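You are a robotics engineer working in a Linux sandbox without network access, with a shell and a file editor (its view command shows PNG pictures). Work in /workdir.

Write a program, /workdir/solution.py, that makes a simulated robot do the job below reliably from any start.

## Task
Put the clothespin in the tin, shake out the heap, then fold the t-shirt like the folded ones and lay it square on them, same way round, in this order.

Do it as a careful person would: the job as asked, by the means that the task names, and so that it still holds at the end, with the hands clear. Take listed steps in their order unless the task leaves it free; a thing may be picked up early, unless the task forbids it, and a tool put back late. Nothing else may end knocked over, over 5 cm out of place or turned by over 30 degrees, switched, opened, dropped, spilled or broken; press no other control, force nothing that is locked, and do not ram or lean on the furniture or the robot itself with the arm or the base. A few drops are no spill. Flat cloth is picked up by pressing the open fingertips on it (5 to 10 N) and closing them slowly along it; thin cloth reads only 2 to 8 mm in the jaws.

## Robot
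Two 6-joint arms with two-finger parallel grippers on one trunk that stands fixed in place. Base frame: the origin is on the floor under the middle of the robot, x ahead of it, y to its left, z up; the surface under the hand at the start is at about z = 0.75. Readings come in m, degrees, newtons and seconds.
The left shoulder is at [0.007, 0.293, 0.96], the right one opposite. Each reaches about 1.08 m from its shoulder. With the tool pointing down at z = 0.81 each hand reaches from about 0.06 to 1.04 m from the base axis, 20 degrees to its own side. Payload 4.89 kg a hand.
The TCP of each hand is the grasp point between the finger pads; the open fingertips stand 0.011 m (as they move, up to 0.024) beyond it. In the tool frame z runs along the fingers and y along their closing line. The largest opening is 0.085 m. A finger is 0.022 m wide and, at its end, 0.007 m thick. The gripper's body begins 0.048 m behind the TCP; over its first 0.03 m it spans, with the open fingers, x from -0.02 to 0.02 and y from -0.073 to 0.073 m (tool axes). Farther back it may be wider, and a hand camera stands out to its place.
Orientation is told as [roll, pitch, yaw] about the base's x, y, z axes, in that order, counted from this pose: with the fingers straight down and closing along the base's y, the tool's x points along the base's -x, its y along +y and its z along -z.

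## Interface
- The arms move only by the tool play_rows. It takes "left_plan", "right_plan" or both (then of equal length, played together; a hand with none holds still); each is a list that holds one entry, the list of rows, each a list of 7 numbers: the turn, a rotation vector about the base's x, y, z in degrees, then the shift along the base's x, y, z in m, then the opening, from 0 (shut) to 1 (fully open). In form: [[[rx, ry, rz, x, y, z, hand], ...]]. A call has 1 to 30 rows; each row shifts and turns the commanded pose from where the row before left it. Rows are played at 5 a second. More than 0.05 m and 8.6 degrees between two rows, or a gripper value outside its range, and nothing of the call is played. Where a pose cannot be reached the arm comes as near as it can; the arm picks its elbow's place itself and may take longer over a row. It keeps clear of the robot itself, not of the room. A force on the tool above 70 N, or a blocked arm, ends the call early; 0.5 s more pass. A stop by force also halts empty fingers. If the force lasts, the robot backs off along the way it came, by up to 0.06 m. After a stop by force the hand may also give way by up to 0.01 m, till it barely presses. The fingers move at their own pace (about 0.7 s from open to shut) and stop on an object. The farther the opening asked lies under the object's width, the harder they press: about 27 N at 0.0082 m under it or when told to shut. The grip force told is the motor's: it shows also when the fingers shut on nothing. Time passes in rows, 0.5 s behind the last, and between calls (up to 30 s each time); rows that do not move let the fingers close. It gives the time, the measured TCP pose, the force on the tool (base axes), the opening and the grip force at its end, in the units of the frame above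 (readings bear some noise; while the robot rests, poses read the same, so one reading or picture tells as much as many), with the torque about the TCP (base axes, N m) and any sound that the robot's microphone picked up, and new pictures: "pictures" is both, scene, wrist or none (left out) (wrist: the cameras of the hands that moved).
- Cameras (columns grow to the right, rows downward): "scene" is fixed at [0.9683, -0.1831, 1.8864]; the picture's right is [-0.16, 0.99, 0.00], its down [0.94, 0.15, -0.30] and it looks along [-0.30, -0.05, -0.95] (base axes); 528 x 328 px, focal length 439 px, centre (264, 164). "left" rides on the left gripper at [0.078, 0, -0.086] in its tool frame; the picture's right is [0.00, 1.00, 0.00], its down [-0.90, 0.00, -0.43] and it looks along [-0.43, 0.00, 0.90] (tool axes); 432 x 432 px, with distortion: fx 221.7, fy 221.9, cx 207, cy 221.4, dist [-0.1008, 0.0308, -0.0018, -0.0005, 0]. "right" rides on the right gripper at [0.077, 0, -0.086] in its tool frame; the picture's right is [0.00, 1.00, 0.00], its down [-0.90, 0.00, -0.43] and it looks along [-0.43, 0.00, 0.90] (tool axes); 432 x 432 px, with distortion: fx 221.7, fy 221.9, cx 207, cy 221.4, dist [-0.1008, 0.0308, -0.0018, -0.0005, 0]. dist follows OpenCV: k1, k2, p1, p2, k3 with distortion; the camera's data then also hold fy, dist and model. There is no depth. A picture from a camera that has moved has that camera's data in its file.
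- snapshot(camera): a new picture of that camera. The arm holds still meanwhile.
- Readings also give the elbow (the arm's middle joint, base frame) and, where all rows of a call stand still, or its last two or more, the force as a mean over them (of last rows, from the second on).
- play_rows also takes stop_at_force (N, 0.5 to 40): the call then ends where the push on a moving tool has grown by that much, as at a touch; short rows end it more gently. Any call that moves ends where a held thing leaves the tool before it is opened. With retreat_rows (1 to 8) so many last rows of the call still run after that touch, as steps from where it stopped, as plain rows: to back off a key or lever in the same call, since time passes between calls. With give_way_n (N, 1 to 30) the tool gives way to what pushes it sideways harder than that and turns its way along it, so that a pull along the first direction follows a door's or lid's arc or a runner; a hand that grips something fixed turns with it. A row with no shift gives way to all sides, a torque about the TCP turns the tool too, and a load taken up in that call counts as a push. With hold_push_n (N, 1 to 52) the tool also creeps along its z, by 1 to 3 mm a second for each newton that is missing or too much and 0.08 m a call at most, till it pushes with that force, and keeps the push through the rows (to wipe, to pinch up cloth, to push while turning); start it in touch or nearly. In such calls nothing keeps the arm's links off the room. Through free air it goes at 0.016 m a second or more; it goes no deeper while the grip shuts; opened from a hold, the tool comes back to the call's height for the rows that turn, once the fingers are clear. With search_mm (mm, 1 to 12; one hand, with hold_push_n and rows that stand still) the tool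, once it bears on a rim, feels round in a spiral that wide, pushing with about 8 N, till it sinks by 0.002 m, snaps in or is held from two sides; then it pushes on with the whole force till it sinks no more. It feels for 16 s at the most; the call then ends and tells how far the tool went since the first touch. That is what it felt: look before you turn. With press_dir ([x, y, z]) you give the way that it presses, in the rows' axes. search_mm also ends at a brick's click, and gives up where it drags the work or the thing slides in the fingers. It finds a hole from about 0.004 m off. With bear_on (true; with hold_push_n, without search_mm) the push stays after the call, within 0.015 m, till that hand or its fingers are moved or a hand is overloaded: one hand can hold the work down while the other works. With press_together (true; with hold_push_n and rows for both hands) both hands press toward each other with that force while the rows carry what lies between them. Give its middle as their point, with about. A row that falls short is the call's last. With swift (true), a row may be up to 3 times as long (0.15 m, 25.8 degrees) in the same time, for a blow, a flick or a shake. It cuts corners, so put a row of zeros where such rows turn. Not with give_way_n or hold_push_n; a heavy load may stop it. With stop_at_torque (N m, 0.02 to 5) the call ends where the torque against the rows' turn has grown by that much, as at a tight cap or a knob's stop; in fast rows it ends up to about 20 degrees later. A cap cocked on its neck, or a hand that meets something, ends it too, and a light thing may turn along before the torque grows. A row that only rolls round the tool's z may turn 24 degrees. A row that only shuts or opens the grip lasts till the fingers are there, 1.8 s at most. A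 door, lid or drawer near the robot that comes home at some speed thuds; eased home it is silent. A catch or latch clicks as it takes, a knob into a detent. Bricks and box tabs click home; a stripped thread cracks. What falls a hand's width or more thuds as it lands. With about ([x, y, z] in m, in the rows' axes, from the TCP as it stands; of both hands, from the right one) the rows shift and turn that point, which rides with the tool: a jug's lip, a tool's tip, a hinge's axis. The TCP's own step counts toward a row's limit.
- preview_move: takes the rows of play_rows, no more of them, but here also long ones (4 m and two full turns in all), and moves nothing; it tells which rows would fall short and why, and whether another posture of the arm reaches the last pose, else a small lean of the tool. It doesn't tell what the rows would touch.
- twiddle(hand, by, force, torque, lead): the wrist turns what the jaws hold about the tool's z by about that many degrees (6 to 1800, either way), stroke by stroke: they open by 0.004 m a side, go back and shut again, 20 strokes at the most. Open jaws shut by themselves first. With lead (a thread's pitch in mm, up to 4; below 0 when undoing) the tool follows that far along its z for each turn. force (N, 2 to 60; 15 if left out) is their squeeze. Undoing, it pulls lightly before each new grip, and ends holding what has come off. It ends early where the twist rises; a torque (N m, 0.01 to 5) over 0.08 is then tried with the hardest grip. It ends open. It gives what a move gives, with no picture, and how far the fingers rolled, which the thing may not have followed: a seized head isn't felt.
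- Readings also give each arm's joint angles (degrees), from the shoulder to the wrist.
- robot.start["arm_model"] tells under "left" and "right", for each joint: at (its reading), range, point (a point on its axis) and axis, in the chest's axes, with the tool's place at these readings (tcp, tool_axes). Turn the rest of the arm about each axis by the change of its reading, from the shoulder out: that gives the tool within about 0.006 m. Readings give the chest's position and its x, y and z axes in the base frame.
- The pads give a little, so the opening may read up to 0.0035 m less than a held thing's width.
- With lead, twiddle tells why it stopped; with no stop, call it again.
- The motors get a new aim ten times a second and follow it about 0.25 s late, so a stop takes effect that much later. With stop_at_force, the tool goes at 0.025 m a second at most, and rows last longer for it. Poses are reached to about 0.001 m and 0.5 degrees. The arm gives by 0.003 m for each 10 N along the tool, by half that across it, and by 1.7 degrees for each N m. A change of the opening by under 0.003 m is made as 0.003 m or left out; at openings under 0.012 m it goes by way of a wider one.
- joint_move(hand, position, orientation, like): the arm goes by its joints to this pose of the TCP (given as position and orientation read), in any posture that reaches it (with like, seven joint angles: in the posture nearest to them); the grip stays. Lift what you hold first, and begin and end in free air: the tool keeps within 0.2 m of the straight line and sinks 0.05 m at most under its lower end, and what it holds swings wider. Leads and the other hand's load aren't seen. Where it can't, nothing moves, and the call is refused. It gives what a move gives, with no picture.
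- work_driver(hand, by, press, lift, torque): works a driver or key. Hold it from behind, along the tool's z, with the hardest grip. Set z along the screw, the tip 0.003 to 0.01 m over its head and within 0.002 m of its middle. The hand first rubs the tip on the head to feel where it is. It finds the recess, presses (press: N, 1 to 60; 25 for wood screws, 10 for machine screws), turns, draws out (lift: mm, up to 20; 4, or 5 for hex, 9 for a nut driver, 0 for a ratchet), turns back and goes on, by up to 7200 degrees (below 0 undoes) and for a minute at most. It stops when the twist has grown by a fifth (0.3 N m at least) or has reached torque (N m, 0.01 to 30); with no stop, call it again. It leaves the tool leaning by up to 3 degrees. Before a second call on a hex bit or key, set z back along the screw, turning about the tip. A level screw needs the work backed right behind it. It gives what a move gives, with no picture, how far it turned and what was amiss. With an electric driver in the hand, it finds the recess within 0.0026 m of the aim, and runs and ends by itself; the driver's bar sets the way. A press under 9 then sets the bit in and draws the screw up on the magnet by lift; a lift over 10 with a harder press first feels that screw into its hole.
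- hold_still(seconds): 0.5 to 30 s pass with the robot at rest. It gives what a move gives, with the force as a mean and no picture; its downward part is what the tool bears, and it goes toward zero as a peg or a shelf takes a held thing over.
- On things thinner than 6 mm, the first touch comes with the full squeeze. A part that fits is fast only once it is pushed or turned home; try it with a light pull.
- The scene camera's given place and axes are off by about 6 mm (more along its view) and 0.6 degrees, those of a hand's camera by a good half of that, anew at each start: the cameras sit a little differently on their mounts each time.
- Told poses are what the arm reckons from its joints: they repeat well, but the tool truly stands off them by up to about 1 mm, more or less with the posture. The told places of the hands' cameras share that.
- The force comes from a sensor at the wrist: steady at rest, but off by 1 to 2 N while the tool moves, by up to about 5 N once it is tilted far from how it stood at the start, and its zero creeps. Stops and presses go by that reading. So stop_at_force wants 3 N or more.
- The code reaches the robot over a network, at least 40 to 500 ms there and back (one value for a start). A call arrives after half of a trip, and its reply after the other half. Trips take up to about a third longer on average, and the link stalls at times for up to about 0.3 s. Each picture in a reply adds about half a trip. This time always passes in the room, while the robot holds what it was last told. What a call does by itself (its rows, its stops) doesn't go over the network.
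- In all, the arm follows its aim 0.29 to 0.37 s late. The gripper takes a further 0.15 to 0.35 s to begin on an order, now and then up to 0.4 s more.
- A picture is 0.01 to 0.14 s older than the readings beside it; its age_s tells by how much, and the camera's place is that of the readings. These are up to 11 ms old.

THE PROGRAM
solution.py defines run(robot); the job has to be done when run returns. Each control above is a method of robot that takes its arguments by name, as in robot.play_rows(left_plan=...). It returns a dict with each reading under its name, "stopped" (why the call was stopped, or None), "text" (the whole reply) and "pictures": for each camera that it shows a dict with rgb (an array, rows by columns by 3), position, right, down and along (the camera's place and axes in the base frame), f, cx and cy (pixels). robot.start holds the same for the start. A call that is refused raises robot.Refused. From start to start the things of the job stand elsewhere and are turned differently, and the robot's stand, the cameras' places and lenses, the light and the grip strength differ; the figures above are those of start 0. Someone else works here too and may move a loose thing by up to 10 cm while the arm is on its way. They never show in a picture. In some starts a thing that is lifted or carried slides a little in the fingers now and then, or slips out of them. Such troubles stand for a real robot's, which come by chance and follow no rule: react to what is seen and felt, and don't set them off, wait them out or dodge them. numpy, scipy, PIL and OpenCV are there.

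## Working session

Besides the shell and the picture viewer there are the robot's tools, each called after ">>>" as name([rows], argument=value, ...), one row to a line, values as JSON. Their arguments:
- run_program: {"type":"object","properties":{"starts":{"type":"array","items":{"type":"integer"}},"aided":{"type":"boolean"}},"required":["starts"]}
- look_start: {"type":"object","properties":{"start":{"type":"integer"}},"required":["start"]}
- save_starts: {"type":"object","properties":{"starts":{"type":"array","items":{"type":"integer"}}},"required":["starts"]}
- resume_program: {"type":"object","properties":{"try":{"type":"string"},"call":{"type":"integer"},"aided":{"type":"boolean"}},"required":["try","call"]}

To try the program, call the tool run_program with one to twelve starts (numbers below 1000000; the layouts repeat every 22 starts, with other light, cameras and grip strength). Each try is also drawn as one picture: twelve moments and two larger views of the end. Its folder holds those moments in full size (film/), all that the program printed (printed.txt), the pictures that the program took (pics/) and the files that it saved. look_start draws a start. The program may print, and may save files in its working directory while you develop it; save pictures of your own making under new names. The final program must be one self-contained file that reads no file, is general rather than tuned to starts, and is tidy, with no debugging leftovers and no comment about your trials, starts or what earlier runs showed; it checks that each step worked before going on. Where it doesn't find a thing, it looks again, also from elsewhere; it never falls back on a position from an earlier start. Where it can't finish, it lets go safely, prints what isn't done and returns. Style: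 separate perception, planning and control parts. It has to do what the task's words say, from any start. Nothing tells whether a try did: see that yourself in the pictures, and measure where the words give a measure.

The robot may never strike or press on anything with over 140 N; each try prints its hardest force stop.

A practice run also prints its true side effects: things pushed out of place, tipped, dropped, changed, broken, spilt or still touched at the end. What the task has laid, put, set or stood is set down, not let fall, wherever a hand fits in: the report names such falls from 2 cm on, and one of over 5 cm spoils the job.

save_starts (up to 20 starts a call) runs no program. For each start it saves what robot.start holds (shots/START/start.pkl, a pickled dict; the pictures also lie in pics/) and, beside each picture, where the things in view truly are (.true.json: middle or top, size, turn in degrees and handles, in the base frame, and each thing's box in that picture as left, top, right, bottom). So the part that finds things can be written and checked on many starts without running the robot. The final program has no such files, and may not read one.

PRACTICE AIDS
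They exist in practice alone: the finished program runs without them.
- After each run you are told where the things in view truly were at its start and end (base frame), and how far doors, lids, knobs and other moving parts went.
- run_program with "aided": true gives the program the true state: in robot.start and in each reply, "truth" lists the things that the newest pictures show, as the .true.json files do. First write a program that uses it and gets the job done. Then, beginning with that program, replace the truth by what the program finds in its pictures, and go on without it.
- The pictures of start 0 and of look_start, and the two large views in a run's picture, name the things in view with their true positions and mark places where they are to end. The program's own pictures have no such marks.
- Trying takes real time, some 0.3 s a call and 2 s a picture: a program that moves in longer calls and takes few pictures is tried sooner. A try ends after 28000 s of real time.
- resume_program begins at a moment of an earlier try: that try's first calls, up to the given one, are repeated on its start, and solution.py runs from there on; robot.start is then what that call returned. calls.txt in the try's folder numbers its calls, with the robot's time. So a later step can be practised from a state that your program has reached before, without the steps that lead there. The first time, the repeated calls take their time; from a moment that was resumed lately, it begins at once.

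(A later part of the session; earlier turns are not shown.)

```bash
cd /workdir && wc -l work/sol.py && sed -n 1,560p work/sol.py
```

```text
1633 work/sol.py
"""Put the clothespin in the tin, shake out the heap, fold the t-shirt and lay it on the pile.

Perception lays the hand cameras' pictures out on the table and measures things there.
Planning turns those measures into routes of the fingertips that both arms can follow.
Control plays the routes and checks the grips. The job, at the end, ties the three together.
Lengths are in metres, angles in degrees, all in the base frame.
"""
import functools
import heapq
import itertools
from collections import namedtuple

import cv2
import numpy as np
from scipy.interpolate import RegularGridInterpolator
from scipy.spatial.transform import Rotation

TABLE = 0.75
OPEN = 0.085
GRAIN = 0.003    # the spacing of the points that stand for the shirt
SIDE = {"left": 1, "right": -1}
OTHER = {"left": "right", "right": "left"}


class Trouble(Exception):
    """A step did not work out."""


def wrap(angle, period=360):
    return (angle + period / 2) % period - period / 2


def toward(angle):
    return np.array([np.cos(np.radians(angle)), np.sin(np.radians(angle))])


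def heading(vector):
    vector = np.asarray(vector)
    return np.degrees(np.arctan2(vector[..., 1], vector[..., 0]))


def distance(a, b):
    return np.linalg.norm(np.asarray(a) - b, axis=-1)


class Axes(namedtuple("Axes", "origin angle")):
    """A frame on the table: s runs along the angle and v to the left of it."""

    def at(self, s, v=0.0):
        return self.origin + s * toward(self.angle) + v * toward(self.angle + 90)

    def local(self, points):
        offset = np.asarray(points) - self.origin
        return offset @ toward(self.angle), offset @ toward(self.angle + 90)


class Box(namedtuple("Box", "centre angle length width")):
    """A rectangle on the table whose length runs along the angle."""

    @property
    def axes(self):
        return Axes(self.centre, self.angle)

    def corners(self):
        return np.array([self.axes.at(s * self.length / 2, v * self.width / 2)
                         for s, v in ((1, 1), (1, -1), (-1, -1), (-1, 1))])

    def points(self):
        s, v = np.meshgrid(*(np.arange(-size / 2, size / 2, GRAIN)
                             for size in (self.length, self.width)))
        return self.axes.at(s.reshape(-1, 1), v.reshape(-1, 1))

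    def beyond(self, points):
        """How far each of the points lies outside the rectangle."""
        s, v = self.axes.local(points)
        return np.maximum(abs(s) - self.length / 2, abs(v) - self.width / 2)


def bounding_box(points):
    centre, (a, b), angle = cv2.minAreaRect(points.astype(np.float32))
    return Box(np.array(centre), angle if a > b else angle + 90, max(a, b), min(a, b))


# ---------------------------------------------------------------------------------- perception

class View:
    """A picture as log brightness, redness and blueness relative to the table."""

    OPEN_FINGERS = [(0, 310), (50, 300), (105, 245), (135, 245), (140, 290), (115, 350),
                    (125, 360), (285, 360), (297, 350), (272, 290), (275, 245), (305, 245),
                    (365, 300), (432, 315), (432, 432), (0, 432)]
    ANY_FINGERS = [(0, 310), (105, 238), (305, 238), (432, 315), (432, 432), (0, 432)]

    def __init__(self, picture, opening=None):
        """The opening is that of the fingers in a hand camera's picture."""
        self.picture = picture
        logs = np.log(cv2.GaussianBlur(picture["rgb"].astype(np.float32), (0, 0), 0.8) + 4)
        red, green, blue = np.moveaxis(logs, 2, 0)
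        tones = np.dstack([logs.mean(2), red - green, blue - green])
        self.clear = np.ones(red.shape, np.uint8)
        if opening is not None:
            fingers = self.OPEN_FINGERS if opening > OPEN - 0.004 else self.ANY_FINGERS
            cv2.fillPoly(self.clear, [np.array(fingers)], 0)
        pale = ((self.clear > 0) & (abs(tones[..., 1] - 0.1) < 0.16)
                & (abs(tones[..., 2] + 0.19) < 0.19))
        pale = tones[pale if pale.sum() > 100 else self.clear > 0]
        bright = pale[pale[:, 0] > np.percentile(pale[:, 0], 90) - 0.25]
        self.tones = tones - np.median(bright, 0)

    def middle(self):
        """The spot on the table that the camera looks at."""
        position, along = np.array(self.picture["position"]), np.array(self.picture["along"])
        return position[:2] + along[:2] * (position[2] - TABLE) / max(-along[2], 0.7)

    def pixels(self, points):
        camera = self.picture
        offset = points - np.asarray(camera["position"])
        depth = np.maximum(offset @ np.asarray(camera["along"]), 1e-3)
        x = offset @ np.asarray(camera["right"]) / depth
        y = offset @ np.asarray(camera["down"]) / depth
        k1, k2, p1, p2, k3 = camera.get("dist", np.zeros(5))
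        r2 = np.minimum(x * x + y * y, 4)
        scale = 1 + r2 * (k1 + r2 * (k2 + r2 * k3))
        x, y = (x * scale + 2 * p1 * x * y + p2 * (r2 + 2 * x * x),
                y * scale + 2 * p2 * x * y + p1 * (r2 + 2 * y * y))
        return ((camera["cx"] + camera["f"] * x).astype(np.float32),
                (camera["cy"] + camera.get("fy", camera["f"]) * y).astype(np.float32))


class Chart:
    """A view laid out on a level square of the given half size, at a height over the table."""

    def __init__(self, view, centre, half, height=0.002, step=0.002):
        self.step = step
        ticks = np.arange(-half, half, step)
        self.xy = np.stack(np.meshgrid(centre[0] + ticks, centre[1] + ticks, indexing="ij"), -1)
        level = np.full(self.xy.shape[:2], TABLE + height)
        columns, rows = view.pixels(np.dstack([self.xy, level]))
        self.seen = cv2.remap(view.clear, columns, rows, cv2.INTER_NEAREST) > 0
        tones = cv2.remap(view.tones, columns, rows, cv2.INTER_LINEAR,
                          borderMode=cv2.BORDER_REPLICATE)
        self.light, self.red, self.blue = np.moveaxis(tones, 2, 0)

    def disc(self, size):
        return cv2.getStructuringElement(cv2.MORPH_ELLIPSE, (int(size / self.step) | 1,) * 2)

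    def morph(self, mask, operation, size):
        return cv2.morphologyEx(mask.astype(np.uint8), operation, self.disc(size)) > 0

    def depth_in(self, mask):
        """How far inside the mask each spot lies."""
        return cv2.distanceTransform(mask.astype(np.uint8), cv2.DIST_L2, 5) * self.step

    def against_surroundings(self, tone, size=0.06):
        coarse = np.clip(128 + 100 * tone, 0, 255).astype(np.uint8)
        return tone - (cv2.medianBlur(coarse, int(size / self.step) | 1) - 127.5) / 100

    def table(self):
        return self.seen & (self.light > -0.9) & (np.hypot(self.red, self.blue) < 0.13)

    def shirt(self):
        return self.seen & (self.blue - self.red > 0.33) & (self.red < -0.15) & (self.blue > -0.06)

    def pile(self):
        return (self.seen & (self.red + self.blue > 0.17) & (self.red > 0.05) & (self.red < 0.42)
                & (self.blue > -0.02) & (self.light > -1.1))

    def tin(self):
        return self.seen & (self.red > 0.33) & (self.red + self.blue > 0.42)

    def vacant(self):
        """Bare table, or the shirt: no thing lies there, not even a thin or a pale one."""
        tone = cv2.GaussianBlur(self.light + 2 * self.red, (0, 0), 0.002 / self.step)
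        thin = cv2.morphologyEx(tone, cv2.MORPH_BLACKHAT, self.disc(0.014)) > 0.08
        cloth = sum(self.blobs(self.shirt(), 0.005), np.zeros(thin.shape)) > 0
        shadow = self.morph(cloth, cv2.MORPH_DILATE, 0.04) & (self.blue > -0.25)
        return self.table() & (self.red + self.blue < 0.1) & ~thin | cloth | shadow

    def blobs(self, mask, least_area):
        """The mask's connected parts with their holes filled, the largest first."""
        contours, _ = cv2.findContours(mask.astype(np.uint8), cv2.RETR_EXTERNAL,
                                       cv2.CHAIN_APPROX_SIMPLE)
        for contour in sorted(contours, key=cv2.contourArea, reverse=True):
            if cv2.contourArea(contour) * self.step ** 2 >= least_area:
                yield cv2.drawContours(np.zeros(mask.shape, np.uint8), [contour], 0, 1, -1) > 0

    def whole(self, blob):
        return self.seen[self.morph(blob, cv2.MORPH_DILATE, 0.012)].all()

    def on_table(self, blob, share):
        ring = (self.morph(blob, cv2.MORPH_DILATE, 0.05) & self.seen & ~self.tin()
                & ~self.morph(blob, cv2.MORPH_DILATE, 0.02))
        return ring.any() and self.table()[ring].mean() > share


def glimpses(view, colour, least_area):
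    """The middles of the largest patches of a colour on the table, even of half hidden ones."""
    chart = Chart(view, view.middle(), 0.75, 0.02, 0.004)
    blobs = itertools.islice(chart.blobs(colour(chart), least_area), 3)
    return [chart.xy[blob].mean(0) for blob in blobs if chart.on_table(blob, 0.25)]


def find_peg(view, near, half):
    """The clothespin is warmer than the table; by the tin, only its lack of blue tells it."""
    chart = Chart(view, near, half, 0.01)
    tin = sum(chart.blobs(chart.tin(), 0.004), np.zeros(chart.seen.shape))
    by_tin, at_tin = (chart.morph(tin, cv2.MORPH_DILATE, size) for size in (0.1, 0.03))
    warm = chart.against_surroundings(chart.red - chart.blue) > 0.085
    yellow = cv2.GaussianBlur(chart.against_surroundings(chart.blue), (0, 0), 1) < -0.05
    wood = chart.seen & np.where(by_tin, yellow & ~chart.tin(), warm)
    for blob in chart.blobs(chart.morph(wood, cv2.MORPH_CLOSE, 0.008), 0.0005):
        box = bounding_box(chart.xy[blob])
        red, blue, light = (tone[blob].mean() for tone in (chart.red, chart.blue, chart.light))
        if at_tin[blob].any():
            wooden = box.length > 0.052 and 0 < red < 0.21 and blue < -0.095 and light > -1.2
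        else:
            wooden = box.length > 0.06 and 0 < red < 0.125 and blue < -0.04 and light > -0.85
        if (wooden and blue > -0.22 and box.length < 0.11 and 0.011 < box.width < 0.04
                and chart.whole(blob) and chart.on_table(blob, 0.25 if at_tin[blob].any() else 0.55)):
            axis = np.linalg.eigh(np.cov(chart.xy[blob].T))[1][:, 1]
            return box._replace(angle=heading(axis))
    return None


def find_tin(view, near, half):
    chart = Chart(view, near, half, 0.03)
    for blob in chart.blobs(chart.morph(chart.tin(), cv2.MORPH_CLOSE, 0.008), 0.006):
        box = bounding_box(chart.xy[blob])
        if (0.1 < box.length < 0.17 and 0.07 < box.width < 0.13 and chart.whole(blob)
                and chart.on_table(blob, 0.3)):
            return box
    return None


def shows_tin_at(view, tin):
    """Whether the part of the tin that the fingers leave in view lies where it is expected."""
    chart = Chart(view, tin.centre, 0.14, 0.03)
    expected = chart.xy[chart.seen & (tin.beyond(chart.xy) < 0)]
    return any(distance(chart.xy[blob].mean(0), expected.mean(0)) < 0.01
               for blob in chart.blobs(chart.tin(), 0.002) if len(expected))


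def shows_peg_in(view, tin):
    chart = Chart(view, tin.centre, 0.08, 0.018, 0.001)
    inside = chart.seen & (tin.beyond(chart.xy) < -0.012)
    wood = inside & (chart.red < 0.3) & (chart.blue < 0.02) & (chart.light > -1.1)
    return wood.sum() * chart.step ** 2 > 0.0004


def shows_peg_on_rim(view, tin):
    peg = find_peg(view, tin.centre, 0.16)
    return peg is not None and tin.beyond(peg.centre) < 0 < tin.beyond(peg.corners()).max() - 0.005


def find_pile(view, near, half, height=0.035):
    """The top folded shirt with its rounded rim; the box's angle points to its collar."""
    chart, rim = Chart(view, near, half, height), 0.008
    for blob in chart.blobs(chart.morph(chart.pile(), cv2.MORPH_OPEN, 0.012), 0.022):
        box = bounding_box(chart.xy[blob])
        if box.length < 0.3 and chart.whole(blob) and chart.on_table(blob, 0.3):
            box = fit_box(chart.xy[blob], box.angle)
            s, v = box.axes.local(chart.xy)
            seams = np.maximum(-chart.against_surroundings(chart.light, 0.02), 0)
            seams[~blob] = 0.1
            middle = (abs(v) < 0.25 * box.width) & (abs(s) < box.length / 2 - 0.006)
            ahead, behind = (seams[middle & (way * s > 0.2 * box.length)].mean() for way in (1, -1))
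            return Box(box.centre, wrap(box.angle + (0 if ahead > behind else 180)),
                       box.length + 2 * rim, box.width + 2 * rim)
    return None


def find_shirt(view, near, half, height=0.002):
    """The points that the shirt covers, or None unless all of it is in view."""
    chart = Chart(view, near, half, height, GRAIN)
    for blob in chart.blobs(chart.shirt(), 0.02):
        hue, light = np.median((chart.red + chart.blue)[blob]), np.median(chart.light[blob])
        teal, pale = hue < -0.27, hue > -0.1 and light > -0.25
        if not (teal or pale) and chart.whole(blob) and chart.on_table(blob, 0.15):
            return chart.xy[blob]
    return None


def edges_across(s, v, stations):
    """The least and the greatest v of the points at each station of s."""
    cuts = [v[abs(s - station) < 0.005] for station in stations]
    return np.array([(cut.min(), cut.max()) if len(cut) else (np.nan, np.nan) for cut in cuts]).T


def fit_box(points, angle, part=(0.1, 0.9)):
    """The box whose long sides follow the outline over the given part of its length."""
    axes = Axes(points.mean(0), angle)
    for _ in range(2):
        s, v = axes.local(points)
        stations = s.min() + np.ptp(s) * np.linspace(*part, 16)
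        low, high = edges_across(s, v, stations)
        middle = (low + high) / 2
        slope = np.nanmedian((middle[8:] - middle[:8]) / (stations[8:] - stations[:8]))
        axes = Axes(axes.at(0, np.nanmedian(middle - slope * stations)),
                    axes.angle + np.degrees(np.arctan(slope)))
    width = np.nanmedian(high - low)
    s, v = axes.local(points)
    low, high = edges_across(v, s, width * np.linspace(-0.42, 0.42, 15))
    start, end = np.nanpercentile(low, 25), np.nanpercentile(high, 75)
    return Box(axes.at((start + end) / 2), axes.angle, end - start, width)


def outermost(points, angle):
    reach = points @ toward(angle)
    return points[reach > reach.max() - 0.002].mean(0)


def corner_heading(points, corner):
    return heading(corner - points[distance(points, corner) < 0.035].mean(0))


def far_ends(points):
    """The two points of the outline that lie farthest apart."""
    hull = cv2.convexHull(points.astype(np.float32))[:, 0]
    spans = distance(hull[:, None], hull)
    return hull[list(np.unravel_index(spans.argmax(), spans.shape))].astype(float)


def third_end(points, ends):
    """The point of the outline that lies farthest from the line through the two ends."""
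    return points[abs(Axes(ends[0], heading(ends[1] - ends[0])).local(points)[1]).argmax()]


def area(points):
    return len(points) * GRAIN ** 2


def find_hem(points):
    """Axes in the middle of the hem and its corners, if a whole hem ends the outline."""
    depth, best = 0.09, (0.88, None)
    for angle in range(0, 360, 2):
        s, v = Axes(np.zeros(2), angle).local(points)
        band = v[s < np.percentile(s, 0.5) + depth]
        width = np.ptp(np.percentile(band, [0.5, 99.5]))
        fill = area(band) / (depth * width)
        if 0.29 < width < 0.36 and fill > best[0] and area(points) > 0.07:
            best = (fill, angle)
    angle = best[1]
    if angle is None:
        return None
    band = points[points @ toward(angle) < (points @ toward(angle)).min() + depth]
    left, right = (outermost(band, angle + side * 135) for side in (1, -1))
    return Axes((left + right) / 2, angle), left, right


def lies_flat(points, body, fullness):
    """Whether the outline is that of a whole shirt: wide, long and full, with both sleeves out."""
    s, v = body.axes.local(points)
    top, upper = v[s > body.length / 2 - 0.04], v[s > 0]
    return (body.width > 0.3 and 1.23 < body.length / body.width < 1.45 and abs(top.mean()) < 0.035
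            and min(upper.max(), -upper.min()) > 0.56 * body.width
            and area(points) > fullness * body.length * body.width)


def find_print(view, points):
    """The middle of the print on the shirt's chest, or None if that does not show."""
    chart = Chart(view, points.mean(0), 0.3, 0.02, GRAIN)
    cloth = next(chart.blobs(chart.shirt(), 0.012), np.zeros_like(chart.seen))
    red = chart.xy[chart.morph(cloth, cv2.MORPH_ERODE, 0.02) & (chart.red > 0.1)]
    return np.median(red, 0) if area(red) > 0.001 else None


def fit_packet(points, chest, expected):
    """The folded shirt's box, pointing to the collar: away from the print, about as expected."""
    box = bounding_box(points)
    collar = heading(box.centre - chest + 0.015 * toward(expected))
    return fit_box(points, box.angle + 90 * round((collar - box.angle) / 90))


def untidiness(points, packet, pile):
    """The packet's worst flaw in size, fullness or what sticks out; 1 is the most a neat one has."""
    return max(abs(packet.length - pile.length) / 0.024, abs(packet.width - pile.width) / 0.024,
               (1 - area(points) / packet.length / packet.width) / 0.08,
               np.percentile(packet.beyond(points), 99.9) / 0.014)


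def misfit(packet, pile):
    """How far the packet's edges lie from the pile's at the most."""
    return np.abs(pile.axes.local(pile.centre + packet.corners() - pile.corners())).max()


def shows_edge(view, grip):
    """Whether the cloth still lies where the grip expects it: under it, and not beyond."""
    chart = Chart(view, grip.point, 0.09, grip.thickness)
    s, v = Axes(grip.point, grip.heading).local(chart.xy)
    line = chart.seen & (abs(v) < 0.004)
    under = ~chart.table()[line & (abs(s) < 0.008)]
    beyond = chart.shirt()[line & (abs(s - grip.depth - 0.022) < 0.016)]
    return under.sum() >= 0.3 * len(under) and beyond.sum() <= 0.85 * len(beyond)


class Floorplan:
    """The room that a fingertip has at each spot, and how much the spot is in the shirt's way."""

    def __init__(self, views, centre):
        free, nearest = False, np.inf
        for view in views:
            chart = Chart(view, centre, 0.6, 0.0)
            camera = view.picture["position"]
            far = np.hypot(distance(chart.xy, camera[:2]), camera[2] - TABLE)
            closer = chart.morph(chart.seen, cv2.MORPH_ERODE, 0.02) & (far < nearest)
            free, nearest = np.where(closer, chart.vacant(), free), np.where(closer, far, nearest)
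        bare = next(chart.blobs(chart.morph(free, cv2.MORPH_OPEN, 0.02), 0.1), None)
        if bare is None:
            raise Trouble("no free table is to be seen")
        table = cv2.fillConvexPoly(np.zeros(bare.shape, np.uint8),
                                   cv2.convexHull(np.argwhere(bare)[:, ::-1].astype(np.int32)), 1)
        inland = chart.depth_in(table) - chart.depth_in(table == 0)
        things = chart.blobs((inland > 0.015) & ~free & np.isfinite(nearest), 0.00008)
        room = chart.depth_in(sum(things, np.zeros(bare.shape)) == 0)
        self.room = RegularGridInterpolator((chart.xy[:, 0, 0], chart.xy[0, :, 1]),
                                            np.minimum(room, inland + 0.012),
                                            bounds_error=False, fill_value=0.0)
        self.xy, self.step = chart.xy[::4, ::4], 4 * chart.step
        self.crowding = sum(weight * np.clip(1 - gap[::4, ::4] / 0.035, 0, 1) ** 2
                            for weight, gap in ((1, inland), (2, room)))

    def overlap(self, outline, angle):
        """For each spot, the crowded area under the outline (s, v) laid there at this angle."""
        corners = np.array([Axes(np.zeros(2), angle).at(s, v) for s, v in outline]) / self.step
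        half = int(abs(corners).max()) + 1
        stamp = cv2.fillPoly(np.zeros((2 * half + 1,) * 2, np.float32),
                             [np.round(corners[:, ::-1] + half).astype(np.int32)], 1)
        free = cv2.filter2D(1 - self.crowding, -1, stamp, borderType=cv2.BORDER_CONSTANT)
        return (stamp.sum() - free) * self.step ** 2


# ------------------------------------------------------------------------------------ planning
# A pose is an array: the point between the fingertips (x, y, z), the hand's yaw, the lean of
# the fingers as a level vector (two numbers), and the opening.

YAW, LEAN, GAP = 3, slice(4, 6), 6
DOWN = Rotation.from_matrix(np.diag([-1.0, 1.0, -1.0]))
CAMERA = np.array([0.078, 0, -0.086])
CLEAR = 0.15


def pose(xy, height, yaw=0.0, lean=(0, 0), gap=OPEN):
    return np.array([xy[0], xy[1], TABLE + height, yaw, lean[0], lean[1], gap], float)


def moved(start, shift=(0, 0), up=0.0, gap=None):
    result = start + [shift[0], shift[1], up, 0, 0, 0, 0]
    if gap is not None:
        result[..., GAP] = gap
    return result


def raised(start, gap=None):
    return moved(start, up=max(0, TABLE + CLEAR - start[2]), gap=gap)


def tip_lead(gap):
    """How far the fingertips stand beyond the TCP; they swing forward as they shut."""
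    link = 0.05715
    return 0.024 - link + np.sqrt(link ** 2 - (gap / 2 - 0.0055) ** 2)


def tool_frames(poses):
    """The TCP positions and the rotations of an array of poses."""
    zero = np.zeros(len(poses))
    tilt = Rotation.from_rotvec(np.c_[poses[:, 5], -poses[:, 4], zero], degrees=True)
    turns = tilt * Rotation.from_rotvec(np.c_[zero, zero, poses[:, YAW]], degrees=True) * DOWN
    return poses[:, :3] - turns.apply([0, 0, 1]) * tip_lead(poses[:, GAP:]), turns


def arm_base(hand):
    return np.array([0.06, 0.42 * SIDE[hand]])


class Postures:
    """How an arm stands at each of an array of poses."""

    UPPER, FORE, OFFSET, WRIST, HAND = 0.425, 0.3922, 0.134, 0.0997, 0.2423

    def __init__(self, hand, poses):
        side, up = SIDE[hand], np.array([0, 0, 1.0])
        tcp, turns = tool_frames(poses)
        x, y, z = np.moveaxis(turns.as_matrix(), 2, 0)
        base = np.append(arm_base(hand), 0.96)
        wrist = tcp - self.HAND * z
        radius = np.maximum(distance(wrist[:, :2], base[:2]), self.OFFSET)
        swing = np.radians(heading(wrist - base)) + side * np.arcsin(self.OFFSET / radius)
        ahead = np.c_[np.cos(swing), np.sin(swing), np.zeros(len(poses))]
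        inward = side * np.cross(ahead, up)
        link = side * np.cross(inward, z)
        link /= np.linalg.norm(link, axis=1, keepdims=True)
        knuckle = wrist - self.WRIST * link
        out, rise = ((knuckle - base) * ahead).sum(1), knuckle[:, 2] - base[2]
        stretch = np.hypot(out, rise)
        cosine = (stretch ** 2 + self.UPPER ** 2 - self.FORE ** 2) / (2 * stretch * self.UPPER)
        shoulder = np.arctan2(out, rise) - np.arccos(np.clip(cosine, -1, 1))
        elbow = base + self.UPPER * (np.sin(shoulder)[:, None] * ahead
                                     + np.cos(shoulder)[:, None] * up)
        self.roll = np.degrees(np.arctan2((np.cross(link, x) * z).sum(1), -(link * x).sum(1)))
        self.yaw = np.degrees(swing) + self.roll
        aside, camera = self.OFFSET * inward, tcp + 0.075 * x - 0.095 * z
        base = base + 0 * tcp
        self.limbs = [(base - 0.12 * up, base, 0.07, 3), (base, base + aside, 0.065, 3),
                      (base + aside, base + aside, 0.07, 1),
                      (0.7 * base + 0.3 * elbow + aside, elbow + aside, 0.1, 6),
                      (elbow, knuckle - aside, 0.05, 8),
                      (knuckle - aside, knuckle, 0.05, 3), (knuckle, wrist, 0.05, 3),
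                      (wrist, tcp - 0.07 * z, 0.045, 5), (camera, camera, 0.03, 1),
                      (tcp - 0.04 * (z + y), tcp - 0.04 * (z - y), 0.025, 2)]
        lowest = np.minimum(knuckle[:, 2] - 0.07, camera[:, 2] - 0.038)
        lowest = np.minimum(lowest, tcp[:, 2] - 0.04 * (z[:, 2] + abs(y[:, 2])) - 0.025)
        rearmost = np.minimum(tcp[:, 0] - 0.04 * z[:, 0] - 0.05 * abs(y[:, 0]), wrist[:, 0] + 0.06)
        self.at_trunk = (rearmost < 0.18) & (abs(tcp[:, 1]) < 0.3)
        self.fits = ((stretch > 0.185) & (stretch < 0.81) & (shoulder > np.radians(-25))
                     & (distance(tcp[:, :2], base[:, :2]) > 0.24) & (abs(self.roll) < 168)
                     & (lowest > TABLE) & ~self.at_trunk)

    def balls(self):
        centres = [a + (b - a) * t for a, b, _, n in self.limbs for t in np.linspace(0, 1, n)]
        return np.stack(centres, 1), np.array([r for _, _, r, n in self.limbs for _ in range(n)])


def unwound(hand, goal):
    """The same pose, with its yaw counted within the turn that the wrist has there."""
    about = Postures(hand, goal[None]).yaw[0]
    return np.r_[goal[:YAW], about + wrap(goal[YAW] - about), goal[YAW + 1:]]


def clearances(one, other):
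    """The room between two arms at each of the postures that they go through together."""
    (a, radii_a), (b, radii_b) = one.balls, other.balls
    return (distance(a[:, :, None], b[:, None]) - radii_a[:, None] - radii_b).min((1, 2))


def eased(hand, poses):
    """The poses, leant outward or inward as little as brings them in reach; None if none does."""
    poses = np.array(poses, float)
    postures = Postures(hand, poses)
    short = ~postures.fits
    if short.any():
        outward = poses[short, :2] - arm_base(hand)
        radius = np.linalg.norm(outward, axis=1, keepdims=True)
        utmost = outward / radius * np.where(radius > 0.55, 72, -45)
        utmost[postures.at_trunk[short]] = (-40, 0)
        shares = np.linspace(0, 1, 37)[:, None, None]
        trials = np.repeat(poses[None, short], len(shares), 0)
        trials[..., LEAN] += shares * (utmost - trials[..., LEAN])
        fits = Postures(hand, trials.reshape(-1, 7)).fits.reshape(len(shares), -1)
        if not fits.any(0).all():
            return None
        poses[short] = trials[fits.argmax(0), np.arange(short.sum())]
    return poses if (abs(np.diff(Postures(hand, poses).roll)) < 180).all() else None


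def nudged(hand, poses):
    """The poses eased into reach, or as they are if that cannot be done."""
    within = eased(hand, poses)
    return np.array(poses) if within is None else within
```

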